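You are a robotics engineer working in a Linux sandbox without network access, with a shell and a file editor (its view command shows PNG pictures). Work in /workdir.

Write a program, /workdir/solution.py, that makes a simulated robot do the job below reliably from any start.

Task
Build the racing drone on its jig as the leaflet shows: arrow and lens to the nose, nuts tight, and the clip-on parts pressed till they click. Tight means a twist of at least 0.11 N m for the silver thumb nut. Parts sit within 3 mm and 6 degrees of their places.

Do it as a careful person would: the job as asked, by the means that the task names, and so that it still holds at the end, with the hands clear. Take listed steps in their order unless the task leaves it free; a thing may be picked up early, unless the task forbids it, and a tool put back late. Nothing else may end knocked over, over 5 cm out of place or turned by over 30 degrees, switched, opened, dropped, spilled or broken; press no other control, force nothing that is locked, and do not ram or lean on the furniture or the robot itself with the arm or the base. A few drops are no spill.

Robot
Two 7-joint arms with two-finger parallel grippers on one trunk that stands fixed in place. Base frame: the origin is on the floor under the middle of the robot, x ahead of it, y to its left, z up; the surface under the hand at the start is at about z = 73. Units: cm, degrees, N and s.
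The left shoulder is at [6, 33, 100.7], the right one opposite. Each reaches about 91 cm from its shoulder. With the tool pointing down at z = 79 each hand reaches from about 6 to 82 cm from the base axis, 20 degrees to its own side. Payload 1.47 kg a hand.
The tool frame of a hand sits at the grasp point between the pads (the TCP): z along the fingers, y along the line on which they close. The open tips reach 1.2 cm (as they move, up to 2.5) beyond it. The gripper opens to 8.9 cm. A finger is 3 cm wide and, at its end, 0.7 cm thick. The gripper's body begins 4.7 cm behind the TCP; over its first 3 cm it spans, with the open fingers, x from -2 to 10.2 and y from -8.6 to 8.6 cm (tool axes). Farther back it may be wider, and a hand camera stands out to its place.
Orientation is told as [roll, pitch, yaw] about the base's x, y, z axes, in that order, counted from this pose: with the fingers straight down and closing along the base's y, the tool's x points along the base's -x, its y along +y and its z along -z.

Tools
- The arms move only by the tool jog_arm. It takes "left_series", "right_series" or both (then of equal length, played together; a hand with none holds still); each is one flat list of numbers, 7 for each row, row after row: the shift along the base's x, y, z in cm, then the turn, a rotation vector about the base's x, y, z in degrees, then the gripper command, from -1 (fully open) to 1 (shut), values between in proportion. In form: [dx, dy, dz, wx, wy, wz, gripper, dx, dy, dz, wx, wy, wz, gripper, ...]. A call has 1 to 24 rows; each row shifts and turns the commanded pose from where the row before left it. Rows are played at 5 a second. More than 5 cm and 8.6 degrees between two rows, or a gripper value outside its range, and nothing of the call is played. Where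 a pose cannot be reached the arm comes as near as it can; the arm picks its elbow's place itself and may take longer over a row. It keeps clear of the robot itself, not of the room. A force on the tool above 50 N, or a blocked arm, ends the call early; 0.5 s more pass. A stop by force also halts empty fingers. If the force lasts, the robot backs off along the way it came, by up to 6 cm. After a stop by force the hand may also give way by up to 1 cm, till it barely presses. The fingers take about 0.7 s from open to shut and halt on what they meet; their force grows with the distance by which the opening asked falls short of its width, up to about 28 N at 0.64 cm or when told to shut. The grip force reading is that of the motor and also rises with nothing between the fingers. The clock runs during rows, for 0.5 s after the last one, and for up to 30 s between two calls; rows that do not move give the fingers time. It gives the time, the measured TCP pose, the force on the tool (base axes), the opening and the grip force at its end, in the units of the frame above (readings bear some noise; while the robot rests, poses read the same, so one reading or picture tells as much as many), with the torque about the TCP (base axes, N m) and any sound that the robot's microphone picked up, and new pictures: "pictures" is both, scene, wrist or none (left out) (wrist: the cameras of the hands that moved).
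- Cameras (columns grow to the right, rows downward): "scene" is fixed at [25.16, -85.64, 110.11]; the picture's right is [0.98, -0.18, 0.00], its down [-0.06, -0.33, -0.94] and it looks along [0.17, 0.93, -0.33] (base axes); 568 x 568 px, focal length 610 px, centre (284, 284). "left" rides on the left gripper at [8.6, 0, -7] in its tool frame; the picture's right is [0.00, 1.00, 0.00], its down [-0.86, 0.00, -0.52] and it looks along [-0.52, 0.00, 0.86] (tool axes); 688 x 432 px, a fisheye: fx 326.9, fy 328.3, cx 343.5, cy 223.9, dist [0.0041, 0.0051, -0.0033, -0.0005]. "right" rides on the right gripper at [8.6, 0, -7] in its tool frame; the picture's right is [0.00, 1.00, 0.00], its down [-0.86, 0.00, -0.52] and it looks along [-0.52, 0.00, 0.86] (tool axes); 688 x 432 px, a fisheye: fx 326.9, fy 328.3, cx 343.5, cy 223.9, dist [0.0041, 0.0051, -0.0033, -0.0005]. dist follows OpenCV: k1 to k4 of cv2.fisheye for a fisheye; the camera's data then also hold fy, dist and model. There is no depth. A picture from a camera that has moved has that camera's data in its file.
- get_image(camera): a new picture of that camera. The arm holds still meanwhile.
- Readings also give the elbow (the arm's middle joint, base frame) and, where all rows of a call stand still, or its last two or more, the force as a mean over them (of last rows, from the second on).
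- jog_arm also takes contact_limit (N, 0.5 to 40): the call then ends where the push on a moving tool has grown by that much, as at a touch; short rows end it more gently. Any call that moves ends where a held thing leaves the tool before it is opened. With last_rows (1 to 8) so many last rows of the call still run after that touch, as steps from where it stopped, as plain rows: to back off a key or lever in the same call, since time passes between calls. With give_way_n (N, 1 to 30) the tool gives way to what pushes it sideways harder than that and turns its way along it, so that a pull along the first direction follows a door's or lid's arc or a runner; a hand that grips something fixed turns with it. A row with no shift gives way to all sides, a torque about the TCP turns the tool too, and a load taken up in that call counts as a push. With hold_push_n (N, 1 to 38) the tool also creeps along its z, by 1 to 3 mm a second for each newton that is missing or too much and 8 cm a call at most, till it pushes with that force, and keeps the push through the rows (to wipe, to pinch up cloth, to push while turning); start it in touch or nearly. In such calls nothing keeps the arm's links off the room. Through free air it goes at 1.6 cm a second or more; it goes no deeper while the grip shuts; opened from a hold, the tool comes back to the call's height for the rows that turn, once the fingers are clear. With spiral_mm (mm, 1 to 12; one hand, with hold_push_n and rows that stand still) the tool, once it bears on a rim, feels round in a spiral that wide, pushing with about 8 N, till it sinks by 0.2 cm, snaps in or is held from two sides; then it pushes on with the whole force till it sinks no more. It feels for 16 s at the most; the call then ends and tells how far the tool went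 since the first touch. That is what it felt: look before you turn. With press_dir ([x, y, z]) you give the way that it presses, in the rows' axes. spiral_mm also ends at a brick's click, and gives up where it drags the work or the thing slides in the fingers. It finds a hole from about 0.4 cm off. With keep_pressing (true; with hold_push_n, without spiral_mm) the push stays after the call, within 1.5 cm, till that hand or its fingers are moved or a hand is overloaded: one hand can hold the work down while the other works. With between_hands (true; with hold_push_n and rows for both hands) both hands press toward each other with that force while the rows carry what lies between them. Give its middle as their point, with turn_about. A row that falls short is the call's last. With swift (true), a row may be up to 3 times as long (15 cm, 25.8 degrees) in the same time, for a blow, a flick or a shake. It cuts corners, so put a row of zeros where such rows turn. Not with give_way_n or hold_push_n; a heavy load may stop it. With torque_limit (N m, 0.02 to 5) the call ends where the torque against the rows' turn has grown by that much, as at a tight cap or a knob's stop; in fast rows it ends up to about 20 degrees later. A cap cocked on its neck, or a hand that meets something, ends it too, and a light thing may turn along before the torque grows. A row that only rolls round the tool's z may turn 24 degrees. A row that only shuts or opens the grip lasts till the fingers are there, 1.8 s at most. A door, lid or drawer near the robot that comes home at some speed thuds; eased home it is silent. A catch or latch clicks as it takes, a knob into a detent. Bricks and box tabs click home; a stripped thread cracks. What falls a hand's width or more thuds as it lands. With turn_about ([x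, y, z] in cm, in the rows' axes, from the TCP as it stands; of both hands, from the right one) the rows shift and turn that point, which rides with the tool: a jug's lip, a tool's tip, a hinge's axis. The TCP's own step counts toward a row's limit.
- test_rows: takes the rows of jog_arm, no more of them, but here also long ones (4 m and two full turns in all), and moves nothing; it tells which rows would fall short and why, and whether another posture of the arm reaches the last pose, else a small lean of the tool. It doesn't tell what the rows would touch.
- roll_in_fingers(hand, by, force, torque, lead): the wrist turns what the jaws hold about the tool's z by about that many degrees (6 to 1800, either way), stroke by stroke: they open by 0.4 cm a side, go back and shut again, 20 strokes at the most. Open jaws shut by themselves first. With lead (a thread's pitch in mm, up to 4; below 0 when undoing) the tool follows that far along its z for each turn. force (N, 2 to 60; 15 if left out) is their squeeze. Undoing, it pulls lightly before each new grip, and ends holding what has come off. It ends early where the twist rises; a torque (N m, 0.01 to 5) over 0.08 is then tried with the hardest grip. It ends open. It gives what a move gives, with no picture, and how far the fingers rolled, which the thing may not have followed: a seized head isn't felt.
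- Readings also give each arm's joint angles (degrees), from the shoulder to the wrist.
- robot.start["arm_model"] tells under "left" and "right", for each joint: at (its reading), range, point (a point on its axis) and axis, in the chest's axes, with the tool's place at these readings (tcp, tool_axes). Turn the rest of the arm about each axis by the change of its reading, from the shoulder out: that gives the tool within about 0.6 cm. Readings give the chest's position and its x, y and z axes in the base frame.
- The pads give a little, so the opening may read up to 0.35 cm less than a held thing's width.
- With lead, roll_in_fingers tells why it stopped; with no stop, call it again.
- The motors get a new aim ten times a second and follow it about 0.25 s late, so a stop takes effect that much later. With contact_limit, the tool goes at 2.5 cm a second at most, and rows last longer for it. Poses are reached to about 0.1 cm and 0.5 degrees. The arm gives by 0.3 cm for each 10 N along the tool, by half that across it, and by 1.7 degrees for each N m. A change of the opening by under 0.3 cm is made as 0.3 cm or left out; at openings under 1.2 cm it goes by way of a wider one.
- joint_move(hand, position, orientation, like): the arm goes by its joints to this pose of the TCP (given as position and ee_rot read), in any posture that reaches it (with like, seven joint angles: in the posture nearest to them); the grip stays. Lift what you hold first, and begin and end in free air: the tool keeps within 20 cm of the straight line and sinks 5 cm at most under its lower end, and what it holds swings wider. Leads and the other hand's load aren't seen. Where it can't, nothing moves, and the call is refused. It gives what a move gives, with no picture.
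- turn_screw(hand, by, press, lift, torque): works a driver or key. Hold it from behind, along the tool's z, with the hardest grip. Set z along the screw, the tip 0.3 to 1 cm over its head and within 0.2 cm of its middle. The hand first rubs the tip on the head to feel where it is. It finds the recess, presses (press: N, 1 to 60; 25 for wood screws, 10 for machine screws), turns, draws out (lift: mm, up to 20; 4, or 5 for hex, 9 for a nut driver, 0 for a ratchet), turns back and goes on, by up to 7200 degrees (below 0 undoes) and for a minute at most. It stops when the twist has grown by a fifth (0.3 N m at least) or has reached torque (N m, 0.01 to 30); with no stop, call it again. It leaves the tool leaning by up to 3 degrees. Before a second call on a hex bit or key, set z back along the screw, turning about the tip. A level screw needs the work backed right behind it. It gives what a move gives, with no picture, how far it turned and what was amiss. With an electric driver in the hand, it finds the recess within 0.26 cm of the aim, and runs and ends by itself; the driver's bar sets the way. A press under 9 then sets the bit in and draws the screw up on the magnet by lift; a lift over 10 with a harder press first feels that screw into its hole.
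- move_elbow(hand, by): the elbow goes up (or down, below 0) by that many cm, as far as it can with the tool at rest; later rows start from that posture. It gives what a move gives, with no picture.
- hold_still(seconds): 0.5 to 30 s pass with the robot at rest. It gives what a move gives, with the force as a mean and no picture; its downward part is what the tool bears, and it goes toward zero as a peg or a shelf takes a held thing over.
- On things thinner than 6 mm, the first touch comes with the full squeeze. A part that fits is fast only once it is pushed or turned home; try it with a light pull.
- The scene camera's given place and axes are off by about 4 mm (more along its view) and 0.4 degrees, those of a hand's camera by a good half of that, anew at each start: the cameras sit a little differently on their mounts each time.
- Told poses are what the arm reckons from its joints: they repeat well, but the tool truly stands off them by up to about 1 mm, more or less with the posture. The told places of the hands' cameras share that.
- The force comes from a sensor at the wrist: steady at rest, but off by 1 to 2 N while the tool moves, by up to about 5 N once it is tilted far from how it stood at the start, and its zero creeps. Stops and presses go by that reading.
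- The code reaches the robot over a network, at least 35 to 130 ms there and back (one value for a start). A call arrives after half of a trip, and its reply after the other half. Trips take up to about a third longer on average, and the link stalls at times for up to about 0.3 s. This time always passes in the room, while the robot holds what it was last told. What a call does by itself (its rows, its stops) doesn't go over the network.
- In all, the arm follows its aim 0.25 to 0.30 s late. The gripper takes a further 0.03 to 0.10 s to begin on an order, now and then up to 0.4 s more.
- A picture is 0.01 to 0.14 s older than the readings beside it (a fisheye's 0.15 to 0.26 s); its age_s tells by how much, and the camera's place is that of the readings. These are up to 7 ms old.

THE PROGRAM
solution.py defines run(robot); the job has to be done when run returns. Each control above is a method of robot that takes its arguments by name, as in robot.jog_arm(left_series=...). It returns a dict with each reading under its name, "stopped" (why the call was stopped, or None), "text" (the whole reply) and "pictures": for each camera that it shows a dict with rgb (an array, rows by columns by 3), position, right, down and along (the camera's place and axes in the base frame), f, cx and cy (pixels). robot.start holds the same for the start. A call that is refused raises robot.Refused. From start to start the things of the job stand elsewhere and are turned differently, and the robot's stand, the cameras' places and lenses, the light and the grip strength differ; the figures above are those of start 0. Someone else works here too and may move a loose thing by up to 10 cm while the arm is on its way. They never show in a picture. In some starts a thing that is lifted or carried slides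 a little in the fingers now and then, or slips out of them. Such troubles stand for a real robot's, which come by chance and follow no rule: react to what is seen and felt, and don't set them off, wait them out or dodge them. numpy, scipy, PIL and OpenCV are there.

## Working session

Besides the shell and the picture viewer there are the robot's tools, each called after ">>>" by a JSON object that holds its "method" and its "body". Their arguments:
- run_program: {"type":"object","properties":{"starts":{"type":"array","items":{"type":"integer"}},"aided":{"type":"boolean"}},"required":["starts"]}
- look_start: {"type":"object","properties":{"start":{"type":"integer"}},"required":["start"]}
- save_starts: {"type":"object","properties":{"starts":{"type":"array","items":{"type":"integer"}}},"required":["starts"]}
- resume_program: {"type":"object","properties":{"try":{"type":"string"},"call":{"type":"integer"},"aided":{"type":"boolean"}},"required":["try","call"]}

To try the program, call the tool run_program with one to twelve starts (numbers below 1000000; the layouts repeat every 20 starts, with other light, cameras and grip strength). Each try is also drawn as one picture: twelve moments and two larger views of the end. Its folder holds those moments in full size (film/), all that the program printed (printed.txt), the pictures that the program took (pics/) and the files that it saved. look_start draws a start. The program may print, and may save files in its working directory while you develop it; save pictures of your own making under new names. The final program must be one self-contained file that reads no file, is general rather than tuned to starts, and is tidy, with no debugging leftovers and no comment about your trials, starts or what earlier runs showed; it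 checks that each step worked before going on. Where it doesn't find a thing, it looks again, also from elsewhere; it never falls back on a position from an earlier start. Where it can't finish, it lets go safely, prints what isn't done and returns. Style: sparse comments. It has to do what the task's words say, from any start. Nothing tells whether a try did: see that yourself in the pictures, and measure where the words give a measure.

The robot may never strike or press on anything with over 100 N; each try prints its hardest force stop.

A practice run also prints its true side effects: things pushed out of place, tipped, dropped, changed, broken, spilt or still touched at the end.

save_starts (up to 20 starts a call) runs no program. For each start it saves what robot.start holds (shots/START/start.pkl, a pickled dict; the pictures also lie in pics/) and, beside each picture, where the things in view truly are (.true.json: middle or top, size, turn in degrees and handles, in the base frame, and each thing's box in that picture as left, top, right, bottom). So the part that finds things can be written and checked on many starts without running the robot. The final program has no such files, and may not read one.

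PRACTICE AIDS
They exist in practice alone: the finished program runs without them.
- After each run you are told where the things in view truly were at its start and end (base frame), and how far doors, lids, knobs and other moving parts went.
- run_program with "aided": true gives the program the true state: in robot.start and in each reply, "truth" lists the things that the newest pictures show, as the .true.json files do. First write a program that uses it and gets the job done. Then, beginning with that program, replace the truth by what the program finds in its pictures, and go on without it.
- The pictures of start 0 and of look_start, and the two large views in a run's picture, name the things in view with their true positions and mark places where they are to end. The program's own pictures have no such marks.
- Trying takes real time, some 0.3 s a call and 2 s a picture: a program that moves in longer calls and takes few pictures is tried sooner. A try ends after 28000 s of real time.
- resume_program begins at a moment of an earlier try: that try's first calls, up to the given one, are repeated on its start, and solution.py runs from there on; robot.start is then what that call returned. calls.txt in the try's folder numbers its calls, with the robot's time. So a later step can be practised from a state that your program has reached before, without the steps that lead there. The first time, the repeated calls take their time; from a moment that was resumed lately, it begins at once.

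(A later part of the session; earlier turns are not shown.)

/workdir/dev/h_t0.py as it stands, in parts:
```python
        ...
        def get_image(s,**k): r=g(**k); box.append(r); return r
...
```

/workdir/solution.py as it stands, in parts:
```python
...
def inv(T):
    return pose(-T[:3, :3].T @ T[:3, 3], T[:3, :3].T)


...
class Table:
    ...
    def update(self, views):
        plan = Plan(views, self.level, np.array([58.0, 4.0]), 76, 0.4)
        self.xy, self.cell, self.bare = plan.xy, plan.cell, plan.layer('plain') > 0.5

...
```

```bash
cd /workdir; cat src/e_plan.py; cat dev/h_base.py dev/h_e2.py dev/h_t6.py dev/h_t5.py
```

```text
# ---------------------------------------------------------------- grips

LEANS = (0, 10, -10, 20, -20, 32, -32)


class Grip:
    """A hold on a lying part, with the finger tips at this point. A direct one takes the part straight to its place
    or, if it has fallen over, into a better way to lie; the others only serve to fetch it.
    release is the hand's pose where it lets go of a fallen part, in the frame of the part as it will then lie."""

    def __init__(self, width, tips, yaw, pitch, direct):
        self.width, self.pitch, self.direct, self.release, self.cost = width, pitch, direct, None, abs(pitch) / 5
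        self.T = pose(tips, tool(yaw, pitch)) @ pose((0, 0, -tip_reach(width)))


def grips(width, x, z, yaws, steepest, low=None, pitches=LEANS):
    """Grips with the tips at (x, 0, z), direct up to the steepest lean. Leaning tips keep their lower corner at z or,
    on a round part, reach as far down its side as low allows."""
    out = []
    for yaw, pitch in product(yaws, pitches):
        edge = np.sign(pitch) * tool(yaw, pitch)[:, 0]
        corner, inset = z, 1.5
        if low is not None and pitch:
            corner = max(low, z - 1.5 * edge[2])
            inset = max((z - corner) / edge[2], 0.7)
        out.append(Grip(width, [x, 0, corner + inset * edge[2]] + (1.5 - inset) * edge, yaw, pitch, abs(pitch) <= steepest))
    return out


def righting_grips(kind, centre, width):
    """Grips on a fallen part that close along the axis about which it has to be turned.
    The turn may stop short by a few degrees, which the part then falls by itself."""
    out, tips, lying = [], fingers(width).corners, [Thing(kind, kind.lies)]
    for yaw, pitch in product((0, 180), LEANS + (44, 56)):
        options = []
        for depth, aside in product((0.8, 0.5, 0.3, 0), (0, -0.15, 0.4, -0.4, 0.9, -0.9)):
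            place = carry(kind.lies, centre) + tool(yaw, pitch) @ [aside, 0, depth]
            T = Grip(width, place, yaw, pitch, False).T
            if carry(T, tips)[:, 2].min() < 0.03 or hand_clearance(T, width + 0.6, lying)[0] < 0.05:
                continue
            for short in np.sign(T[1, 1]) * np.array([0, 12, 22]):
                release = inv(kind.lies) @ T @ pose(turn=rot(Y * short))
                part, tip, body = (carry(kind.better.lies @ release, points)[:, 2].min()
                                   for points in (carry(inv(T), kind.lying_shape.corners), tips, BODY.corners))
                grip = Grip(width, place, yaw, pitch, part < tip + 1.2 and body > min(part, tip) + 1.1)
                grip.release = release
                grip.cost += 12 * max(part - tip, 0) + abs(short) / 4 + 10 * (0.8 - depth) ** 2 + abs(aside)
                options.append(grip)
        out += sorted(options, key=lambda grip: (not grip.direct, grip.cost))[:1]
    return out


def flipping_grips(kind, width, near, far, sides, slope):
    """Grips on a flat part that lies upside down, with the finger tips about the near end, for each of its sides.
    The hand can't turn it right over, but leans it on its far end, from where it falls the right way up."""
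    out = []
    leaning = pose((far, 0, 0), rot(-Y * slope)) @ pose((-far, 0, 0))
    for side, (x, yaw, pitch) in product(range(sides), ((-1.3, 0, 56), (0, 0, 0), (0, 180, 0))):
        grip, = grips(width, x, 0.06, [yaw], 56 if pitch else -1, pitches=[pitch])
        T = near @ grip.T
        grip.T, grip.release = pose(turn=360 * side / sides) @ T, leaning @ inv(kind.lies) @ T
        out.append(grip)
    return out


def hand_clearance(T, gap, things):
    """How far the fingers, and how far the hand's body, stay from the things."""
    out = []
    for part in (fingers(gap), BODY):
        least = 9.0
        for thing in things:
            between, shape = inv(T) @ thing.T, thing.kind.shape
            if norm(between[:3, 3]) < thing.kind.radius + (14 if part is not BODY else 24):
                least = min(least, part.clearance(carry(between, shape.cloud)).min(),
                            shape.clearance(carry(inv(between), part.corners)).min())
        out.append(least)
    return out


QUARTERS = (0, 90, 180, 270)
GRIPS = {
    CLAMP: grips(5.49, 0, 0.03, QUARTERS, 0), CLAMP_ON_BLOCK: grips(5.49, 0, 0.85, QUARTERS, 0),
    SPEED: grips(4.09, 0, 0.06, QUARTERS, 0), FLIGHT: grips(4.09, 0, 0.06, QUARTERS, 0),
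    POD: grips(2.6, 0, 1.0, (0, 180), 10),
    DECK: grips(5.49, 0, 2.0, (0, 180), 0), NUT: grips(1.77, 0, 0.6, range(0, 360, 30), 0, 0.08),
    BATTERY: grips(2.9, 0, 1.5, (0, 180), 10) + grips(7.38, 0, 1.5, (90, 270), -1),
    LYING_ANTENNA: grips(1.8, -2.0, 0.55, (0, 180), -1) + grips(1.45, 0.9, 0.2, [0], 56, pitches=(44, 50, 56))}
for _grip in GRIPS[LYING_ANTENNA]:
    _grip.release = inv(LYING_ANTENNA.lies) @ _grip.T
for _kind in ARMS.values():
    GRIPS[_kind] = (grips(1.47, 3.5, 0.08, [0], 20) + grips(1.47, 3.5, 0.08, [180], -1)
                    + grips(2.7, MOTOR, 1.0, (45, 90, 135, 225, 270, 315), -1, 0.55))
for _kind in PROPELLERS.values():
    GRIPS[_kind] = grips(1.36, 0, 0.82, range(0, 360, 30), 20, 0.78)
AS_LAID_OUT = list(GRIPS)
GRIPS[ANTENNA] = grips(1.8, 0, 0.85, QUARTERS, 10)

# The sides that a part may fall on, each righted by way of the one before it, and where and how wide it is held.
FALLS = [*((arm, [side], (MOTOR, 0, 1.46), 2.7, colour) for colour, arm in ARMS.items() for side in (Y, -Y)),
         (NUT, [X - Z, X, Z], (0, 0, 0.82), 1.77, 'odd'),
         *((POD, [side], (0.5, 0, 1.4), 2.95, 'orange') for side in (Y, -Y)),
         *((POD, sides, (0, 0, 1.3), 2.6, 'orange') for sides in ([X - Z], [-X, Z])),
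         (DECK, [Y], (0, 0, 2.93), 8.3, 'dark'), (DECK, [X, Z], (-POST, 0, 2.93), 6.78, 'dark'),
         (BATTERY, [X], (0, 0, 1.5), 2.9, 'yellow')]
for _kind, _sides, _centre, _width, _colour in FALLS:
    for _side in _sides:
        _kind = fallen_kind(_kind, _side, _centre, _colour)
        GRIPS[_kind] = righting_grips(_kind, _centre, _width)
        if _kind.better in ARMS.values():
            _bar = carry(_kind.lies, (3.7, 0, 0.36)) * [1, 1, 0.3]
            GRIPS[_kind] += [Grip(0.72, _bar, yaw, 0, False) for yaw in (90, 270)]
_kind = rolled_kind(BATTERY, (0, 0, 1.5))
GRIPS[_kind] = righting_grips(_kind, (0, 0, 1.5), 7.38) + grips(3.0, 0, 1.5, (90, 270), -1)
for _grip in GRIPS[_kind]:
    # Only then does the camera see a flank, which tells the way to roll it.
    _grip.direct &= _grip.pitch < 0
for _colour, _sweep in (('red', -8.5), ('blue', 8.5)):
    _spots = [(colour, points + 0.5 * Z) for colour, points in PROPELLERS[_colour].spots]
    _kind = upturned_kind(PROPELLERS[_colour], 120, _spots)
    GRIPS[_kind] = flipping_grips(_kind, 1.5, pose((5, 0, 0), _sweep), -3.2, 3, 66)
for _board, _colour in ((SPEED, 'green'), (FLIGHT, 'purple')):
    _spots = [(_colour, dots([-0.6, 0, 0.6], [-1.5, 1.5], 0.5)), ('dark', dots([-1, 0, 1], [-0.5, 0.5], 0.5)),
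              ('-' + _colour, dots([-1, 0, 1], [-0.5, 0.5], 0.5)), _board.spots[-1]]
    _kind = upturned_kind(_board, 180, _spots)
    GRIPS[_kind] = flipping_grips(_kind, 4.09, pose((1.56, 0, 0)), -2.05, 4, 71)


def rests(name, upset=False):
    """The ways in which this part may lie; there are more once it has been upset."""
    return [kind for kind in (GRIPS if upset else AS_LAID_OUT) if kind.name == name]


class Step:
    """One part's place, told in the frame of the jig or of the part that an earlier step, the host, put in.
    Above that place the part meets posts, pins or a rim at the entries, and a clip or thread at stop."""

    def __init__(self, kind, place, yaw, entries, stop=0.0, clips=False, host=None):
        self.kind, self.stop, self.clips, self.host = kind, stop, clips, host
        self.part, self.regrips, self.roomy = None, 0, {}
        self.entries = [z - place[2] for z in entries]
        period = 30 if kind is NUT or kind in PROPELLERS.values() else kind.period
        self.goals = [pose(place, yaw + float(angle)) for angle in range(0, 360, period)]


def leaflet_steps():
    colours, both = ('blue', 'red') * 2, (POST_TIP, PIN_TIP)
    stack, rim = PLATE_TOP + 0.9, PLATE_TOP + SOCKET_DEPTH
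    arms = [Step(ARMS[colours[k]], (a * POST, b * POST, PLATE_TOP + 0.03), 45 + 90 * k, both)
            for k, (a, b) in enumerate(CORNERS)]
    deck = Step(DECK, (0, 0, stack), 0, [POST_TIP, POST_TIP - 2.8])
    return arms + [
        Step(CLAMP, (0, 0, stack - 0.3), 0, both),
        Step(SPEED, (0, 0, stack), 0, [PIN_TIP]),
        Step(FLIGHT, (0, 0, stack + 0.8), 0, [PIN_TIP]),
        Step(ANTENNA, (TAIL_SOCKET, 0, PLATE_TOP + 0.03), 0, [rim], 0.17, True),
        Step(POD, (NOSE_SOCKET, 0, PLATE_TOP + 0.03), 0, [rim], 0.15, True),
        deck,
        *(Step(NUT, (a * POST, b * POST, stack + 3.05), 0, [POST_TIP], 0.6) for a, b in CORNERS),
        Step(BATTERY, (0, 0, 3.1), 0, [3.5], 0.16, True, deck),
        *(Step(PROPELLERS[colour], (MOTOR, 0, 2.29), 0, [SHAFT_TIP], 0.22, True, arm)
          for colour, arm in zip(colours, arms))]
import pickle, time, io, sys, traceback
np.set_printoptions(precision=2,suppress=True,linewidth=190)
PICS=[]; TAG=['']; CALLS=[0]
LOG=open('log.txt','w')
def say(*a):
    s=' '.join(str(x) for x in a); LOG.write('# '+s+'\n'); LOG.flush()
def look(self):
    p=self.robot.get_image(camera=self.side)['pictures'][self.side]; CALLS[0]+=1
    p=dict(p,tcp=self.T[:3,3],R=self.T[:3,:3],gap=self.gap,hand=self.side,tag=TAG[0],mount=self.mount.copy(),q=self.read('joint angles'),call=CALLS[0],load=self.load and (self.load.kind.name,self.load.T.copy())); PICS.append(p)
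    v=View(p,self); v.index=len(PICS)-1; LOG.write('%d pic %d\n'%(CALLS[0],v.index))
    return v
Hand.look=look; Hand.force=property(lambda s:s.read("force"))
_call=Hand.call
def call(self,name,**k):
    try: r=_call(self,name,**k); CALLS[0]+=1
    except Trouble as e:
        say('REFUSED',name,str(e)[:300]); raise
    LOG.write('%d %s %s %s -> %s %s F%s M%s gap %.2f %s\n'%(CALLS[0],self.side,name,{a:(b if 'series' not in a else len(b)//7) for a,b in k.items() if a not in('like','orientation','position','hand')},self.T[:3,3],self.read('ee_rot'),self.force,self.read('moment'),self.gap,(r.get('stopped') or '')[:200].replace('; the commanded pose now lies on the row\'s line, as far along as the tool got','').replace('the force on the tool changed by as much as was asked','TOUCH')))
    t=[l for l in r['text'].split('\n') if l and not l.startswith(('left_','right_','chest','clock','stopped in')) and 'joints allow' not in l]
    if name=='roll_in_fingers' or 'heard' in r['text']: t.append(str({k:v for k,v in r.items() if not k.startswith(('left','right','chest','text','pic'))}))
    if t: LOG.write('    '+' | '.join(t)[:600]+'\n')
    LOG.flush()
    return r
Hand.call=call
def note(self,what,*a):
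    if what=='refine': LOG.write('  refine %s %.2f sup %.2f %s %.1f\n'%(key(a[0].kind),a[0].score,a[1],a[0].place,yaw_of(a[0].lying)))
    elif what=='spot': say('spot',key(a[0].kind),'score %.2f sup %.2f'%(a[0].score,a[1]),a[0].place,'%.1f'%yaw_of(a[0].lying),*(['%s:%.2f/%.2f'%(key(o[1].kind).split('#')[-1],o[0],o[1].score) for o in a[2][1:]] if a[0].kind.name in self.upset else []))
    elif what=='touch': say('touch %.2f'%a[1],a[2])
    elif what=='grip': say('grip gap %.2f'%a[0].gap,offset(a[2],a[1]))
    else: say(what,*['sup %.2f/%d'%(x.support,x.count) if isinstance(x,Fit) else x for x in a])
Bench.note=note
def key(k): return k.name+('' if k not in GRIPS or rests(k.name)[0] is k else '#%d'%rests(k.name,True).index(k))
def kinds():
    ks=[v for v in globals().values() if isinstance(v,Kind)]+list(ARMS.values())+list(PROPELLERS.values())
    return {key(k):k for k in ks+list(GRIPS)}
def dump(b,name):
    th=lambda t:(key(t.kind),t.T,t.score)
    d=dict(upset=b.upset,calls=CALLS[0],readings={k:v for k,v in b.readings.items() if k!='pictures'},level=b.level,jig=b.jig.T,active=b.active and b.active.side,
      loose=[th(t) for t in b.loose],built=[th(t) for t in b.built],fixed=[th(t) for t in b.fixed],parts=[b.built.index(s.part) if s.part else None for s in b.steps],
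      table={k:(v.solids if k=='leaflet' else v) for k,v in vars(b.table).items()},
      hands=[{k:(v and th(v) if k=='load' else v) for k,v in vars(h).items() if k not in('robot','readings','reply')} for h in b.hands])
    pickle.dump(d,open(name,'wb')); say('STATE',name,'call',CALLS[0])
def undump(robot,name):
    d=pickle.load(open(name,'rb')); K=kinds(); th=lambda t:Thing(K[t[0]],t[1],t[2])
    b=object.__new__(BENCH); b.readings=d['readings']; b.level=d['level']; b.jig=Thing(JIG,d['jig']); b.hands=[]; CALLS[0]=d['calls']
    if robot: b.readings.update({k:v for k,v in robot.start.items() if k!='pictures'})
    for hd in d['hands']:
        h=Hand.__new__(Hand); vars(h).update(hd); h.robot=robot; h.readings=b.readings; h.load=hd['load'] and th(hd['load']); b.hands.append(h)
    b.active=next((h for h in b.hands if h.side==d['active']),None)
    if robot:
        for h in b.hands: h.aim=h.T; h.order=h.gap
        b.active=max(b.hands,key=lambda h:norm(h.T[:3,3]-b.park(h)[:3,3]))
    b.loose,b.built,b.fixed=[[th(t) for t in d[k]] for k in('loose','built','fixed')]
    b.steps=leaflet_steps(); b.tried=[]; b.upset=d.get('upset',set())
    for s,i in zip(b.steps,d['parts']): s.part=None if i is None else b.built[i]
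    b.table=Table.__new__(Table); vars(b.table).update(d['table']); L=Shape(); L.solids=d['table']['leaflet']; b.table.leaflet=L
    return b
BENCH=Bench
RESUME=None; UPTO=19
_B=Bench; _start=Bench.start; _complete=Bench.complete; _run=run
def start(self):
    if not RESUME: _start(self); dump(self,'s0.pkl')
def complete(self,step):
    i=self.steps.index(step)
    if step.part or i>=UPTO: return
    _complete(self,step); dump(self,'s%d.pkl'%(i+1))
Bench.start=start; Bench.complete=complete
def run(robot):
    global Bench
    t0=time.time()
    if RESUME: Bench=lambda robot:undump(robot,RESUME)
    try: _run(robot)
    except Exception: print(traceback.format_exc()[-500:]); say('CRASH',traceback.format_exc())
    finally:
        import resource; say('RSS',resource.getrusage(resource.RUSAGE_SELF).ru_maxrss//1024,'cpu %.0f'%time.process_time()); pickle.dump(PICS,open('pics.pkl','wb'))
def state(b,hand):
    seen={}
    for cam in ('scene',hand.side):
        r=hand.robot.get_image(camera=cam); tr=r.get('truth') or []
        tr=tr.get('things',[]) if isinstance(tr,dict) else tr
        for x in tr:
            if 'centre' not in x: continue
            p=carry(inv(b.jig.T),x['centre'])
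            if 'motor arm' in x['name'] and norm(p[:2])<8:
                k=int(np.degrees(np.arctan2(p[1],p[0]))%360//90); seen[k]='%+d'%round(wrap(x['yaw']-round(yaw_of(b.jig.T)/90)*90-45-90*k))
            if 'clamp' in x['name']: seen['c']='c%+d,%.1f,%.1f'%(round(wrap(x['yaw'],90)),p[0],p[1])
    return ''.join(seen.get(k,'??') for k in range(4))+seen.get('c','')
OUT=[]
def screw(self,hand):
    hand.load=None; o=[state(self,hand)]
    def roll(by,tq,force=15):
        r=hand.call('roll_in_fingers',hand=hand.side,by=by,force=force,torque=tq,lead=NUT_PITCH); hand.aim,hand.order=hand.T,hand.gap
        o.append('%d%s:%s'%(r.get('fingers rolled',0),'s' if r['stopped'] else '',state(self,hand))); return r['stopped']
    for _ in range(5):
        if roll(1000,0.04): break
    roll(60,0.16); roll(60,0.16)
    print(hand.side[0],' '.join(o)); return True
Bench.screw=screw
def run(robot):
    b=Bench(robot)
    try:
        b.start()
        for i in (0,1,2,3,4,9,10): b.complete(b.steps[i])
        print('end',state(b,b.active))
    except Exception: print(traceback.format_exc()[-400:])
def arms(robot,hand,label):
    seen={}
    for cam in ('scene',hand.side):
        r=robot.get_image(camera=cam); tr=r.get('truth') or []
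        tr=tr.get('things',[]) if isinstance(tr,dict) else tr
        for x in tr:
            if any(k in x['name'] for k in('motor arm','clamp','deck','jig','bottom','base')): seen[x['name'][:4]+str(np.round(np.array(x['centre'][:2])/5))]=(x['name'].split()[-1],x['centre'],x.get('yaw'),x.get('tilt'))
    print(label,' '.join('%s%s%s%s'%(n[:2],str(c).replace(' ',''),y,'/%s'%t if t else '') for n,c,y,t in sorted(seen.values(),key=lambda v:(v[0],round(v[1][0]/5),v[1][1]))))

def skews(b,hand,v):
    jig=b.match(JIG.shape,v,hand.jig,[.12,.12,.08,.12,.12,.2],flat(.2,0),b.screens(v,b.built)).T; out=[]
    for s in b.steps[:4]:
        g=jig@s.goals[0]
        f=b.match(s.kind.shape,v,g,[.05,.05,.03,.3,.3,3],[0,0,0,0,0,6],b.screens(v,[t for t in b.built if t is not s.part]))
        out.append((round(carry(inv(g)@f.T,[MOTOR,0,0])[1],2),round(f.support,2),int(f.count)))
    print('   skews',offset(hand.jig,jig),out); return jig
def run(robot):
    b=undump(robot,'/workdir/runs/032_start60/s14.pkl')
    for k in (3,2):
        s=b.steps[k]; opts=[]
        for hand,yaw in product(b.hands,(0,180)):
            g,=grips(2.7,MOTOR,1.3,[yaw],0,pitches=[0]); T=hand.jig@s.goals[0]@g.T
            r=b.room(hand,T,4.2,[t for t in b.built if t is not s.part]+[b.jig]); print(k,hand.side,yaw,r,b.effort(hand,T))
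            if r>0.1: opts.append((b.effort(hand,T),hand,g))
        _,hand,g=min(opts,key=lambda o:o[0]); T=hand.jig@s.goals[0]@g.T
        b.swing(hand,b.raised(T,hand.bulk(),HIGH)); arms(robot,hand,'before'); jig=skews(b,hand,hand.look())
        T=jig@s.goals[0]@g.T; hand.open(4.4); hand.settle(shifted(T,Z*2.5)); hand.lower(2.5,[],3); hand.settle(T)
        for gap in (3.9,3.5,3.1,2.8,2.5):
            hand.open(gap); print(gap,hand.gap,hand.force,hand.read('gripper_force'),offset(T,hand.T))
        arms(robot,hand,'shut'); hand.open(4.4); b.let_go(hand); arms(robot,hand,'after'); skews(b,hand,hand.look())
```

```bash
cd /workdir; ls runs | grep 036; for d in runs/036_*; do echo $d; grep -A0 -E "roll_in_fingers|# aligned|# lowered" $d/log.txt | tail -9 | cut -c1-260; done; sed -n 1,110p src/b_parts.py
```

```text
036_start60
036_start66
036_start75
036_start77
runs/036_start60
221 left roll_in_fingers {'by': 1000, 'force': 15, 'torque': 0.04, 'lead': 0.8} -> [45.79 10.23 81.96] [  0.1  -0.6 -10. ] F[ 0.5  0.4 -0.2] M[-0.06  0.1   0.01] gap 2.60 
--
222 left roll_in_fingers {'by': 1000, 'force': 15, 'torque': 0.04, 'lead': 0.8} -> [45.77 10.27 81.81] [  0.2  -0.6 -49.9] F[ 0.7  0.7 -0.4] M[-0.11  0.13  0.01] gap 2.60 
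--
223 left roll_in_fingers {'by': 1000, 'force': 15, 'torque': 0.04, 'lead': 0.8} -> [45.79 10.4  81.77] [ -0.4   0.3 115.6] F[ 0.7  0.4 -0.6] M[-0.06  0.13  0.01] gap 2.60 the twist at the wrist rose to the torque asked for
--
224 left roll_in_fingers {'by': 60, 'force': 15, 'torque': 0.16, 'lead': 0.8} -> [45.78 10.31 81.71] [ -0.5   0.6 110.9] F[ 0.7  0.  -0.4] M[-0.01  0.13  0.01] gap 2.60 the twist at the wrist rose to the torque asked for
--
225 left roll_in_fingers {'by': 60, 'force': 15, 'torque': 0.16, 'lead': 0.8} -> [45.8  10.33 81.71] [ -0.4   0.6 104.8] F[ 0.8  0.5 -0.5] M[-0.07  0.14  0.  ] gap 2.60 the twist at the wrist rose to the torque asked for
runs/036_start66
208 right roll_in_fingers {'by': 1000, 'force': 15, 'torque': 0.04, 'lead': 0.8} -> [40.81  5.23 82.03] [ 0.1 -0.6 79.2] F[ 0.1  0.  -0.4] M[0.   0.02 0.01] gap 2.75 
--
209 right roll_in_fingers {'by': 1000, 'force': 15, 'torque': 0.04, 'lead': 0.8} -> [40.88  5.3  81.76] [ 0.2 -0.8 38.4] F[ 0.3  0.2 -0.1] M[-0.03  0.06  0.01] gap 2.69 
--
210 right roll_in_fingers {'by': 1000, 'force': 15, 'torque': 0.04, 'lead': 0.8} -> [40.76  5.31 81.75] [  -0.4    0.8 -124.6] F[ 0.1 -0.4 -0.5] M[0.06 0.03 0.03] gap 2.59 the twist at the wrist rose to the torque asked for
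--
211 right roll_in_fingers {'by': 60, 'force': 15, 'torque': 0.16, 'lead': 0.8} -> [40.72  5.29 81.72] [  -0.2    0.7 -142.9] F[-0.2  0.1 -0.2] M[-0.02  0.    0.02] gap 2.75 the twist at the wrist rose to the torque asked for
--
212 right roll_in_fingers {'by': 60, 'force': 15, 'torque': 0.16, 'lead': 0.8} -> [40.73  5.32 81.72] [  -0.2    0.8 -147.4] F[ 0.3 -0.1  0.5] M[-0.01  0.06  0.03] gap 2.72 the twist at the wrist rose to the torque asked for
runs/036_start75
190 right roll_in_fingers {'by': 1000, 'force': 15, 'torque': 0.04, 'lead': 0.8} -> [60.71  5.44 81.99] [  0.8   0.3 170. ] F[-0.1  0.1 -0.1] M[-0.02 -0.01 -0.01] gap 2.76 
--
191 right roll_in_fingers {'by': 1000, 'force': 15, 'torque': 0.04, 'lead': 0.8} -> [60.72  5.36 81.76] [ 0.3  0.5 69.3] F[-0.3  0.2  0.3] M[-0.04 -0.03 -0.01] gap 2.68 
--
192 right roll_in_fingers {'by': 1000, 'force': 15, 'torque': 0.04, 'lead': 0.8} -> [60.77  5.39 81.78] [  0.5  -0.6 177.2] F[-0.4  0.1  0.1] M[-0.01 -0.04 -0.01] gap 2.68 the twist at the wrist rose to the torque asked for
--
193 right roll_in_fingers {'by': 60, 'force': 15, 'torque': 0.16, 'lead': 0.8} -> [60.8   5.45 81.76] [  0.7  -0.4 167.3] F[-0.2  0.   0. ] M[ 0.01 -0.02 -0.01] gap 2.68 the twist at the wrist rose to the torque asked for
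--
194 right roll_in_fingers {'by': 60, 'force': 15, 'torque': 0.16, 'lead': 0.8} -> [60.81  5.45 81.74] [  0.7  -0.4 162. ] F[-0.5  0.  -0.2] M[ 0.   -0.07  0.  ] gap 2.60 the twist at the wrist rose to the torque asked for
runs/036_start77
181 left roll_in_fingers {'by': 1000, 'force': 15, 'torque': 0.04, 'lead': 0.8} -> [45.74 10.34 82.03] [  0.6  -0.5 109.2] F[-0.1 -0.1  0.6] M[ 0.01 -0.02 -0.01] gap 2.58 
--
182 left roll_in_fingers {'by': 1000, 'force': 15, 'torque': 0.04, 'lead': 0.8} -> [45.89 10.28 81.77] [1.3 0.7 9. ] F[-0.2  0.   0.4] M[-0.01 -0.02  0.01] gap 2.58 
--
183 left roll_in_fingers {'by': 1000, 'force': 15, 'torque': 0.04, 'lead': 0.8} -> [45.9  10.27 81.72] [  0.5  -1.  109.2] F[0.1 0.  0.4] M[-0.02  0.01 -0.01] gap 2.69 the twist at the wrist rose to the torque asked for
--
184 left roll_in_fingers {'by': 60, 'force': 15, 'torque': 0.16, 'lead': 0.8} -> [45.86 10.32 81.69] [ 0.7 -1.1 85.6] F[ 0.1 -0.1  0.4] M[0.   0.01 0.  ] gap 2.69 the twist at the wrist rose to the torque asked for
--
185 left roll_in_fingers {'by': 60, 'force': 15, 'torque': 0.16, 'lead': 0.8} -> [45.86 10.29 81.69] [ 0.5 -1.1 81.6] F[ 0.  -0.2  0.4] M[0.01 0.   0.  ] gap 2.58 the twist at the wrist rose to the torque asked for


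# ---------------------------------------------------------------- the kit
# Each part's origin is at its underside, with x towards the nose.

POST, PIN, MOTOR = 2.7, 1.525, 7.46
PLATE_TOP, POST_TIP, PIN_TIP, SHAFT_TIP = 1.667, 6.8, 4.55, 3.1
NOSE_SOCKET, TAIL_SOCKET, SOCKET_DEPTH = 5.8, -5.82, 0.52


def square(half):
    return rectangle(-half, half, -half, half)


def corner_patch(a, b, inner, outer):
    return rectangle(*sorted((a * inner, a * outer)), *sorted((b * inner, b * outer)))


def walls(shape, x, a, b, thick, z0, z1):
    for r in (rectangle(x - a - thick, x - a, -b, b), rectangle(x + a, x + a + thick, -b, b),
              rectangle(x - a - thick, x + a + thick, b, b + thick),
              rectangle(x - a - thick, x + a + thick, -b - thick, -b)):
        shape.block(r, z0, z1)


def jig_shape():
    s = Shape(0.2).prism(rounded(square(9.92), 0.9), 0, 0.38, 'grey', 'tb')
    for a, b in CORNERS:
        s.prism(circle(1.07, a * 7.99, b * 7.99), 0.38, PLATE_TOP, 'dark')
        s.mark(circle(0.11, a * 2.5, b * 9.0, 8), 0.585, 'dark')
        s.block(circle(0.3, a * POST, b * POST, 6), PLATE_TOP, POST_TIP)
        s.block(circle(0.2, a * PIN, b * PIN, 6), PLATE_TOP, PIN_TIP)
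        s.block(rectangle(*sorted((a * 4.6, a * 6.9)), *sorted((b * 2.0, b * 2.6))), 0.3, PLATE_TOP + 0.3)
    for a in (1, -1):
        s.block(rectangle(*sorted((a * 7.4, a * 8.1)), -1.55, 1.55), 0.3, PLATE_TOP + 0.3)
    plate = rounded(mirrored([[7.525, 2.02], [4.12, 2.02], [3.45, 3.49]]), 0.5)
    s.prism(plate, PLATE_TOP - 0.25, PLATE_TOP, 'dark', 't', False)
    s.block(square(3.33), PLATE_TOP - 0.25, PLATE_TOP).block(rectangle(-7.2, 7.2, -3.1, 3.1), 0.3, PLATE_TOP - 0.25)
    rim = PLATE_TOP + SOCKET_DEPTH
    for tone, x, a, b in (('orange', NOSE_SOCKET, 1.11, 1.4), ('green', TAIL_SOCKET, 1.0, 1.0)):
        s.prism(rectangle(x - a - 0.19, x + a + 0.19, -b - 0.19, b + 0.19), PLATE_TOP, rim, tone, 'tbv', False)
        s.prism(rectangle(x - a, x + a, -b, b)[::-1], PLATE_TOP, rim, tone, 'tb', False)
        walls(s, x, a, b, 0.19, PLATE_TOP, rim)
    return s


def arm_shape(colour):
    """The origin is the post hole, and x points to the motor."""
    outline = np.array([[-2.43, -0.65], [1.4, -0.74], [6.0, -0.6], [6.0, 0.6], [1.4, 0.74], [-2.43, 0.65]])
    ends = rounded(outline, 0.35)
    s = Shape().prism(np.vstack([ends[:4], outline[1:5], ends[-4:]]), 0, 0.5, 'dark')
    s.rows = [row for row in s.rows if row[0] < 5.7]
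    s.prism(circle(1.45, MOTOR), 0, 0.5, 'dark', 'b').block(circle(1.3, MOTOR, 0, 8), 0.5, 0.85)
    s.prism(circle(1.335, MOTOR), 0.85, 2.08, colour).block(circle(0.3, MOTOR, 0, 6), 2.08, SHAFT_TIP)
    s.prism(rectangle(3.15, 4.26, -0.45, 0.45), 0.5, 0.72, colour, 'tb')
    return s.mark(circle(0.28, 0, 0, 16), 0.5, 'any').mark(circle(0.2, -1.662, 0, 12), 0.5, 'any')


def clamp_shape():
    ear = np.array([[2.387, 1.2], [3.376, 2.02], [3.376, 3.2]])
    s = Shape().prism(rounded(mirrored(np.vstack([ear, ear[::-1, ::-1]])), 0.65), 0, 0.3, 'yellow', 'tbv', False)
    s.block(square(2.35), 0, 0.3)
    for a, b in CORNERS:
        s.block(corner_patch(a, b, 2.1, 3.25), 0, 0.3)
        s.mark(circle(0.28, a * POST, b * POST, 16), 0.3, 'any').mark(circle(0.2, a * PIN, b * PIN, 12), 0.3, 'any')
    return s


def board_shape(colour):
    s = Shape().prism(rounded(square(2.045), 0.3), 0.34, 0.5, 'purple' if colour == 'purple' else 'teal')
    for a, b in CORNERS:
        s.prism(circle(0.425, a * PIN, b * PIN, 16), 0.5, 0.8, 'any' if colour == 'purple' else 'orange')
        s.mark(circle(0.195, a * PIN, b * PIN, 12), 0.8, 'dark').block(circle(0.425, a * PIN, b * PIN, 8), 0, 0.34)
        s.mark(circle(0.195, a * PIN, b * PIN, 12), 0, 'dark', pose(turn=DOWN))
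    s.mark(rectangle(-1.5, 1.5, -0.95, 0.95), -0.2, 'dark', pose(turn=DOWN))
    if colour == 'purple':
        half = [[0.79, 0.83], [0.79, 0.32], [0.0, 0.32]]
        return s.mark([[1.82, 0]] + half + [[x, -y] for x, y in half[::-1]], 0.5, 'bright')
    return s.prism(rectangle(-1.6, 1.6, -1.0, 1.0), 0.5, 0.8, 'bright', 'tb')


def pod_shape():
    s = Shape().prism(rounded(rectangle(-0.985, 0.985, -1.28, 1.28), 0.25), 0, 2.63, 'orange', 'tbvc')
    return s.prism(circle(0.655), 0.5, 1.88, 'dark', frame=pose((0, 0, 1.4), rot(Y * 75)))


def antenna_shape():
    s = Shape().prism(rounded(square(0.89), 0.25), 0, 1.9, 'green')
    return s.prism(circle(0.245, sides=12), 1.9, 4.23, 'dark', 'v').prism(circle(0.697), 4.23, 5.95, 'green')


def deck_shape():
    outline = rounded(mirrored([[4.185, 1.7], [3.39, 2.25], [3.39, 3.39], [2.07, 3.39], [1.16, 2.39]]), 0.3)
    s = Shape().prism(outline, 2.8, 3.07, 'dark', 'tbv', False)
    s.block(rectangle(-3.38, 3.38, -2.38, 2.38), 2.8, 3.07).block(rectangle(-4.15, 4.15, -1.7, 1.7), 2.8, 3.07)
    for a, b in CORNERS:
        s.block(corner_patch(a, b, 1.9, 3.35), 2.8, 3.07)
        s.prism(circle(0.455, a * POST, b * POST, 16), 0, 2.8, 'purple', 'bv')
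        s.mark(circle(0.285, a * POST, b * POST, 16), 3.07, 'dark')
    walls(s, 0, 3.76, 1.51, 0.25, 3.07, 3.35)
    return s.mark(rectangle(-3.755, 3.755, -1.505, 1.505), 3.35, 'any')


def nut_shape():
    s = Shape(0.08).prism(circle(0.87), 0.35, 1.3, 'any', 'tbvc').prism(circle(0.55), 0, 0.35, 'any', 'v')
    return s.mark(circle(0.252, sides=16), 1.3, 'dark').mark(circle(0.252, sides=16), 0, 'dark', pose(turn=DOWN))


def battery_shape():
    outline = rounded(rectangle(-3.665, 3.665, -1.415, 1.415), 0.22)
```

```bash
cd /workdir; for s in 60 66 75 77; do d=runs/036_start$s; cat $d/printed.txt | head -5; grep -n -m1 roll_in $d/calls.txt | cut -c1-200; grep -B8 -m1 "roll_in_fingers" $d/log.txt | cut -c1-200; done; grep -A1 -m1 roll_in runs/036_start77/log.txt | tail -1; cat dev/build.py
```

```text
the blue arm slipped out of the fingers
l +0+1+0+0c+0,0.0,-0.0 1000:+0+1+0+0c+0,0.0,-0.0 940:+1+0+0+0c+0,0.0,-0.0 195s:+1+0+0+1c+0,-0.1,-0.1 47s:+1+0+0+2c+0,0.0,-0.0 2s:+1+0+0+2c+0,0.0,-0.0
end +1+0+0+2c+0,0.0,-0.0
232:232 475.0 s roll_in_fingers
217 left jog_arm {'left_series': 12} -> [45.72 10.27 84.86] [ 0.3 -0.6 90.2] F[ 0.8  0.4 -0.2] M[-0.08  0.14  0.01] gap 1.68 
218 pic 59
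# load sup 0.89/85 [-0.01  0.01  0.01 -0.02  0.23 -0.05] sup 0.90/85 [-0.02  0.01  0.03 -0.02  1.71 -0.06]
# jig sup 0.82/433 [ 0.01 -0.01 -0.01 -0.02  0.    0.11]
219 left jog_arm {'left_series': 3, 'contact_limit': 8} -> [45.75 10.27 83.33] [ 0.3 -0.6 90.2] F[ 0.9  0.4 -0.4] M[-0.07  0.15  0.01] gap 1.68 
# aligned [-0.06  0.03  1.64 -0.09  0.23  0.22]
220 left jog_arm {'left_series': 13, 'contact_limit': 5} -> [45.79 10.22 82.26] [ 0.3 -0.5 90.2] F[0.9 0.7 0.4] M[-0.09  0.11  0.02] gap 1.68 stopped in row 12 (left hand): TOUCH
# lowered [-0.02 -0.03  0.57 -0.19  0.23  0.22] [0.9 0.7 0.4]
221 left roll_in_fingers {'by': 1000, 'force': 15, 'torque': 0.04, 'lead': 0.8} -> [45.79 10.23 81.96] [  0.1  -0.6 -10. ] F[ 0.5  0.4 -0.2] M[-0.06  0.1   0.01] gap 2.60 
the red arm slipped out of the fingers
r +0+1+0+0c+0,-0.1,0.0 1000:+0+1+0+0c+0,-0.0,0.1 940:+0+1+1+1c+0,-0.0,0.1 206s:-1+0+0+2c+0,-0.0,0.0 31s:+0+1+0+2c+0,-0.0,0.0 1s:-1+0+1+1c+0,-0.0,0.0
end -1+0+1+1c+0,-0.0,0.0
218:218 446.5 s roll_in_fingers
204 right jog_arm {'right_series': 12} -> [40.6   5.33 84.87] [ -0.1   0.1 179.9] F[0.1 0.  0.2] M[0.   0.03 0.02] gap 1.76 
205 pic 56
# load sup 0.72/91 [-0.02 -0.    0.   -0.02  0.14  0.04] sup 0.75/91 [-0.1  -0.    0.11  0.02  2.38  0.1 ]
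# jig sup 0.79/374 [-0.    0.04 -0.    0.    0.02  0.03]
206 right jog_arm {'right_series': 3, 'contact_limit': 8} -> [40.61  5.33 83.36] [ -0.1   0.1 179.9] F[ 0.4 -0.3 -0.3] M[0.04 0.07 0.02] gap 1.76 
# aligned [-0.03  0.05  1.68  0.09 -0.2   0.05]
207 right jog_arm {'right_series': 13, 'contact_limit': 5} -> [40.61  5.33 82.2 ] [  0.    0.1 179.9] F[0.2 0.3 0.5] M[-0.05  0.01  0.02] gap 1.76 stopped in row 12 (right hand): TOUCH
# lowered [-0.03  0.04  0.52 -0.01 -0.2   0.05] [0.2 0.3 0.5]
208 right roll_in_fingers {'by': 1000, 'force': 15, 'torque': 0.04, 'lead': 0.8} -> [40.81  5.23 82.03] [ 0.1 -0.6 79.2] F[ 0.1  0.  -0.4] M[0.   0.02 0.01] gap 2.75 
r +0+1+0+0c+0,-0.0,0.0 1000:+0+1+0+0c+0,-0.0,0.0 1000:+1+1+0+0c+0,-0.0,0.0 110s:+0+0+0+0c+0,-0.0,0.0 47s:+1+1+0+1c+0,-0.0,0.0 1s:+1+1+0+1c+0,-0.0,0.0
end +1+1+0+1c+0,-0.0,0.0
200:200 423.6 s roll_in_fingers
186 right jog_arm {'right_series': 12} -> [60.78  5.45 84.88] [  0.1  -0.1 -89.8] F[ 0.1  0.4 -0.1] M[-0.07  0.01 -0.01] gap 1.76 
187 pic 48
# load sup 0.79/90 [-0.05  0.    0.    0.05  0.04 -0.09] sup 0.89/90 [-0.18 -0.    0.16  0.08  0.83 -0.07]
# jig sup 0.75/375 [ 0.04  0.05 -0.01 -0.06 -0.05 -0.05]
188 right jog_arm {'right_series': 3, 'contact_limit': 8} -> [60.76  5.42 83.37] [  0.1  -0.1 -89.8] F[-0.1  0.3 -0.1] M[-0.05  0.   -0.01] gap 1.76 
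# aligned [ 0.   -0.01  1.66 -0.04  0.01  0.11]
189 right jog_arm {'right_series': 13, 'contact_limit': 5} -> [60.76  5.44 82.25] [  0.2   0.  -89.8] F[-0.2  0.4  0.6] M[-0.03 -0.05 -0.02] gap 1.76 stopped in row 13 (right hand): TOUCH
# lowered [ 0.01  0.02  0.54  0.06 -0.09  0.11] [-0.2  0.4  0.6]
190 right roll_in_fingers {'by': 1000, 'force': 15, 'torque': 0.04, 'lead': 0.8} -> [60.71  5.44 81.99] [  0.8   0.3 170. ] F[-0.1  0.1 -0.1] M[-0.02 -0.01 -0.01] gap 2.76 
l +0+0+0+0c+0,-0.0,0.1 1000:+1+0+0+0c+0,0.1,0.2 1000:+0+0+0+3c+0,-0.0,0.2 120s:+0+0+0+4c+0,-0.0,0.1 47s:+0+0+0+4c+0,-0.0,0.1 1s:+0+0+0+4c+0,-0.0,0.1
end +0+0+0+4c+0,-0.0,0.1
190:190 395.2 s roll_in_fingers
177 left jog_arm {'left_series': 12} -> [45.84 10.31 84.84] [  -0.2    0.  -150. ] F[-0.1  0.1  0.4] M[-0.02 -0.01  0.  ] gap 1.67 
178 pic 47
# load sup 0.79/83 [-0.01  0.   -0.   -0.02  0.14  0.02] sup 0.80/83 [ 0.01  0.   -0.02 -0.05  1.52  0.05]
# jig sup 0.79/387 [-0.03  0.01 -0.01  0.02  0.04 -0.03]
179 left jog_arm {'left_series': 3, 'contact_limit': 8} -> [45.83 10.3  83.3 ] [  -0.3   -0.5 -150. ] F[0.1 0.1 0.4] M[-0.02  0.02  0.  ] gap 1.67 
# aligned [-0.02 -0.03  1.63 -0.01  0.22  0.16]
180 left jog_arm {'left_series': 13, 'contact_limit': 5} -> [45.86 10.29 82.18] [  -0.2   -0.4 -150. ] F[-0.3  0.2  0.5] M[-0.03 -0.02  0.01] gap 1.67 stopped in row 12 (left hand): TOUCH
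# lowered [ 0.02 -0.04  0.51 -0.04  0.09  0.16] [-0.3  0.2  0.5]
181 left roll_in_fingers {'by': 1000, 'force': 15, 'torque': 0.04, 'lead': 0.8} -> [45.74 10.34 82.03] [  0.6  -0.5 109.2] F[-0.1 -0.1  0.6] M[ 0.01 -0.02 -0.01] gap 2.58 
    fingers rolled: 1000.0 | strokes: 7 | {'stopped': None, 'clock': 395.2, 'fingers rolled': 1000.0, 'strokes': 7, 'truth': [{'name': 'red motor arm', 'centre': [43.5, 17.9, 76.2], 'size': [11.3, 2.8, 3.1], 'yaw': 135.0, 'tilt': 0, 'foot_top_z': [74.7, 77.8]}, {'name': 'blue motor arm', 'centre': [53.4, 18.0, 76.2], 'size': [11.3, 2.8, 3.1], 'yaw': 45.0, 'tilt': 0, 'foot_top_z': [74.7, 77.8]}, {'name': 'red motor arm', 'centre': [53.4, 8.1, 76.2], 'size': [11.3, 2.8, 3.1], 'yaw': -45.0, 'tilt': 0, 'foot_top_z': [74.7, 77.8]}, {'name': 'blue motor arm', 'centre': [43.5, 8.0, 76.2], 'size': [11.3, 
import glob,sys
s=''.join(open(f).read() for f in sorted(glob.glob('/workdir/src/*.py')))
for h in sys.argv[1:]: s+='\n\n'+open('/workdir/dev/'+h).read()
compile(s,'solution.py','exec'); open('/workdir/solution.py','w').write(s); print(len(s.split('\n')),'lines')
```

```bash
cd /workdir; cat > dev/t7.py <<'EOF'
import numpy as np
from scipy.spatial.transform import Rotation as Ro
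MODE='@'
def state(robot,side):
    seen={}; ts=[]
    for cam in ('scene',side):
        ts+=robot.get_image(camera=cam).get('truth') or []
    ts=[t for t in ts if 'centre' in t]
    c=[t for t in ts if 'clamp' in t['name'] or 'deck' in t['name']][0]
    for x in ts:
        p=np.array(x['centre'])-c['centre']
        if 'motor arm' in x['name']:
            k=int(np.degrees(np.arctan2(p[1],p[0]))%360//90); seen[k]='%+d'%round((x['yaw'])%90-45)
    return ''.join(seen.get(k,'??') for k in range(4))
def run(robot):
    s=robot.start; side=min(('left','right'),key=lambda h:s[h+'_position'][2]); p0=np.array(s[side+'_position']); now=dict(s)
    o=[state(robot,side)]
    def roll(by,tq,force=15,lead=0.8):
        r=robot.roll_in_fingers(hand=side,by=by,force=force,torque=tq,lead=lead); now.update(r)
        d=np.array(r[side+'_position'])-p0
        o.append('%d%s[%.0f,%.0f,%.0f]%s'%(r.get('fingers rolled',0),'s' if r['stopped'] else '',*(d*100),state(robot,side))); return r['stopped']
    def centre():
        d=p0-now[side+'_position']; e=now[side+'_ee_rot']; R=Ro.from_euler('xyz',e,degrees=True); w=(Ro.from_euler('z',e[2],degrees=True)*R.inv()).as_rotvec(degrees=True)
        g=1-2*now[side+'_finger_gap']/8.88
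        now.update(robot.jog_arm(**{side+'_series':[d[0],d[1],0,*w,g,0,0,0,0,0,0,g]}))
    if MODE=='fine':
        for _ in range(12):
            if roll(300,0.16): break
    if MODE=='base':
        for _ in range(3):
            if roll(1800,0.16): break
    if MODE=='light':
        for _ in range(3):
            if roll(1800,0.04,4): break
        roll(100,0.16)
    if MODE=='centre':
        for _ in range(12):
            if roll(300,0.16): break
            centre()
    roll(60,0.16)
    print(MODE,side[0],' '.join(o))
EOF
sed "s/'@'/'fine'/" dev/t7.py > solution.py
```

```text
(no output)
```

>>> {"method": "resume_program", "body": {"try": "036_start77", "call": 187, "aided": true}}

```text
start 77: the program ran to its end; ended at 517 s after 29 calls; force stops 0; side effects: none; picture: runs/037_start77/film.png
truly, at the start (base frame, cm): red motor arm middle [32.3, 30.8, 74.5], turned 89.0 degrees; blue motor arm middle [34.1, -15.0, 74.5], turned -39.0 degrees; red motor arm middle [41.8, 35.3, 74.5], turned 122.0 degrees; blue motor arm middle [48.2, -16.0, 74.5], turned 175.0 degrees; gold clamp plate middle [65.3, 29.5, 74.3], turned -77.0 degrees; green speed board middle [28.7, 51.8, 73.4], turned 98.0 degrees; purple flight board middle [55.1, 42.5, 73.4], turned -91.0 degrees; drone top deck middle [58.8, -8.1, 74.7], turned -90.0 degrees; orange camera pod middle [55.6, 29.5, 74.3], turned -117.0 degrees; green antenna mount middle [46.0, -21.2, 73.9], turned 165.0 degrees; silver thumb nut middle [39.6, 25.8, 73.6], turned 121.0 degrees; silver thumb nut middle [51.4, -8.4, 73.6], turned -120.0 degrees; silver thumb nut middle [35.0, 18.5, 73.6], turned -84.0 degrees; silver thumb nut middle [67.7, -0.4, 73.6], turned 66.0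 degrees; yellow clip-in battery middle [65.1, 12.9, 74.6], turned -8.0 degrees; red quick-release propeller middle [40.1, 55.0, 73.8], turned -77.0 degrees
truly, at the end (base frame, cm): red motor arm middle [43.3, 17.8, 76.3], turned 139.0 degrees; blue motor arm middle [53.3, 18.1, 76.3], turned 46.0 degrees; red motor arm middle [53.5, 8.1, 76.3], turned -45.0 degrees; blue motor arm middle [43.5, 8.1, 76.2], turned -135.0 degrees; gold clamp plate middle [48.4, 13.0, 75.4], turned -90.0 degrees; green speed board middle [28.7, 51.8, 73.4], turned 98.0 degrees; purple flight board middle [55.1, 42.5, 73.4], turned -91.0 degrees; drone top deck middle [48.5, 13.0, 77.3], turned -90.0 degrees; orange camera pod middle [55.6, 29.5, 74.3], turned -117.0 degrees; green antenna mount middle [46.0, -21.2, 73.9], turned 165.0 degrees; silver thumb nut middle [39.6, 25.8, 73.6], turned 121.0 degrees; silver thumb nut middle [51.4, -8.4, 73.6], turned -120.0 degrees; silver thumb nut middle [45.8, 10.3, 79.3], turned -123.0 degrees; silver thumb nut middle [67.7, -0.4, 73.6], turned 66.0 degrees; yellow clip-in battery middle [65.1, 12.9, 74.6], turned -8.0 degrees; red quick-release propeller middle [40.1, 55.0, 73.8], turned -77.0 degrees
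fine l +0+0+0+0 300[-1,-4,-3]+0+0+0+0 300[1,7,-10]+0+0+1+0 300[-6,3,-16]-1+1+1+0 300[-7,-2,-27]+0+1+1+0 300[-5,0,-30]+0+1+0+0 300[-8,-5,-38]+0+2+0+0 300[-5,3,-47]+0+3-1+0 84s[-6,-3,-50]+1+4+0+0 1s[-5,1,-51]+1+4+0+0
```

```bash
cd /workdir; sed "s/'@'/'light'/" dev/t7.py > solution.py
```

```text
(no output)
```

>>> {"method": "resume_program", "body": {"try": "036_start77", "call": 187, "aided": true}}

```text
start 77: the program ran to its end; ended at 496 s after 14 calls; force stops 0; side effects: none; picture: runs/038_start77/film.png
truly, at the start (base frame, cm): red motor arm middle [32.3, 30.8, 74.5], turned 89.0 degrees; blue motor arm middle [34.1, -15.0, 74.5], turned -39.0 degrees; red motor arm middle [41.8, 35.3, 74.5], turned 122.0 degrees; blue motor arm middle [48.2, -16.0, 74.5], turned 175.0 degrees; gold clamp plate middle [65.3, 29.5, 74.3], turned -77.0 degrees; green speed board middle [28.7, 51.8, 73.4], turned 98.0 degrees; purple flight board middle [55.1, 42.5, 73.4], turned -91.0 degrees; drone top deck middle [58.8, -8.1, 74.7], turned -90.0 degrees; orange camera pod middle [55.6, 29.5, 74.3], turned -117.0 degrees; green antenna mount middle [46.0, -21.2, 73.9], turned 165.0 degrees; silver thumb nut middle [39.6, 25.8, 73.6], turned 121.0 degrees; silver thumb nut middle [51.4, -8.4, 73.6], turned -120.0 degrees; silver thumb nut middle [35.0, 18.5, 73.6], turned -84.0 degrees; silver thumb nut middle [67.7, -0.4, 73.6], turned 66.0 degrees; yellow clip-in battery middle [65.1, 12.9, 74.6], turned -8.0 degrees; red quick-release propeller middle [40.1, 55.0, 73.8], turned -77.0 degrees
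truly, at the end (base frame, cm): red motor arm middle [43.4, 17.8, 76.3], turned 139.0 degrees; blue motor arm middle [53.4, 18.0, 76.3], turned 46.0 degrees; red motor arm middle [53.5, 8.1, 76.3], turned -45.0 degrees; blue motor arm middle [43.5, 8.1, 76.2], turned -136.0 degrees; gold clamp plate middle [48.5, 13.0, 75.4], turned -90.0 degrees; green speed board middle [28.7, 51.8, 73.4], turned 98.0 degrees; purple flight board middle [55.1, 42.5, 73.4], turned -91.0 degrees; drone top deck middle [48.5, 13.0, 77.3], turned -89.0 degrees; orange camera pod middle [55.6, 29.5, 74.3], turned -117.0 degrees; green antenna mount middle [46.0, -21.2, 73.9], turned 165.0 degrees; silver thumb nut middle [39.6, 25.8, 73.6], turned 121.0 degrees; silver thumb nut middle [51.4, -8.4, 73.6], turned -120.0 degrees; silver thumb nut middle [45.8, 10.3, 79.3], turned -113.0 degrees; silver thumb nut middle [67.7, -0.4, 73.6], turned 66.0 degrees; yellow clip-in battery middle [65.1, 12.9, 74.6], turned -8.0 degrees; red quick-release propeller middle [40.1, 55.0, 73.8], turned -77.0 degrees
light l +0+0+0+0 1120[-3,6,-29]+0+1-1+0 983s[-1,2,-53]+0+3-1+0 47s[2,10,-52]+0+4-1+0 1s[-2,9,-53]+1+4-1+0
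```

```bash
cd /workdir; sed "s/'@'/'centre'/" dev/t7.py > solution.py
```

```text
(no output)
```

>>> {"method": "resume_program", "body": {"try": "036_start77", "call": 187, "aided": true}}

```text
start 77: the program ran to its end; ended at 525 s after 36 calls; force stops 0; side effects: none; picture: runs/039_start77/film.png
truly, at the start (base frame, cm): red motor arm middle [32.3, 30.8, 74.5], turned 89.0 degrees; blue motor arm middle [34.1, -15.0, 74.5], turned -39.0 degrees; red motor arm middle [41.8, 35.3, 74.5], turned 122.0 degrees; blue motor arm middle [48.2, -16.0, 74.5], turned 175.0 degrees; gold clamp plate middle [65.3, 29.5, 74.3], turned -77.0 degrees; green speed board middle [28.7, 51.8, 73.4], turned 98.0 degrees; purple flight board middle [55.1, 42.5, 73.4], turned -91.0 degrees; drone top deck middle [58.8, -8.1, 74.7], turned -90.0 degrees; orange camera pod middle [55.6, 29.5, 74.3], turned -117.0 degrees; green antenna mount middle [46.0, -21.2, 73.9], turned 165.0 degrees; silver thumb nut middle [39.6, 25.8, 73.6], turned 121.0 degrees; silver thumb nut middle [51.4, -8.4, 73.6], turned -120.0 degrees; silver thumb nut middle [35.0, 18.5, 73.6], turned -84.0 degrees; silver thumb nut middle [67.7, -0.4, 73.6], turned 66.0 degrees; yellow clip-in battery middle [65.1, 12.9, 74.6], turned -8.0 degrees; red quick-release propeller middle [40.1, 55.0, 73.8], turned -77.0 degrees
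truly, at the end (base frame, cm): red motor arm middle [43.5, 17.9, 76.3], turned 136.0 degrees; blue motor arm middle [53.4, 18.0, 76.3], turned 45.0 degrees; red motor arm middle [53.5, 8.1, 76.3], turned -44.0 degrees; blue motor arm middle [43.5, 8.0, 76.2], turned -135.0 degrees; gold clamp plate middle [48.5, 13.0, 75.4], turned -89.0 degrees; green speed board middle [28.7, 51.8, 73.4], turned 98.0 degrees; purple flight board middle [55.1, 42.5, 73.4], turned -91.0 degrees; drone top deck middle [48.5, 13.0, 77.3], turned -89.0 degrees; orange camera pod middle [55.6, 29.5, 74.3], turned -117.0 degrees; green antenna mount middle [46.0, -21.2, 73.9], turned 165.0 degrees; silver thumb nut middle [39.6, 25.8, 73.6], turned 121.0 degrees; silver thumb nut middle [51.4, -8.4, 73.6], turned -120.0 degrees; silver thumb nut middle [45.8, 10.3, 79.3], turned -123.0 degrees; silver thumb nut middle [67.7, -0.4, 73.6], turned 66.0 degrees; yellow clip-in battery middle [65.1, 12.9, 74.6], turned -8.0 degrees; red quick-release propeller middle [40.1, 55.0, 73.8], turned -77.0 degrees
centre l +0+0+0+0 300[-1,1,-9]+0+0+0+0 300[2,9,-13]+0+1+0+0 300[3,9,-18]+0+0+0+1 300[-7,-1,-28]+0+0+0+1 300[-4,9,-33]+0+0+0+0 300[-5,1,-38]+0+0+0+0 300[-6,8,-39]+0+1+0+1 84s[3,2,-44]+0+1+0+1 2s[3,1,-43]+0+1+0+1
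```

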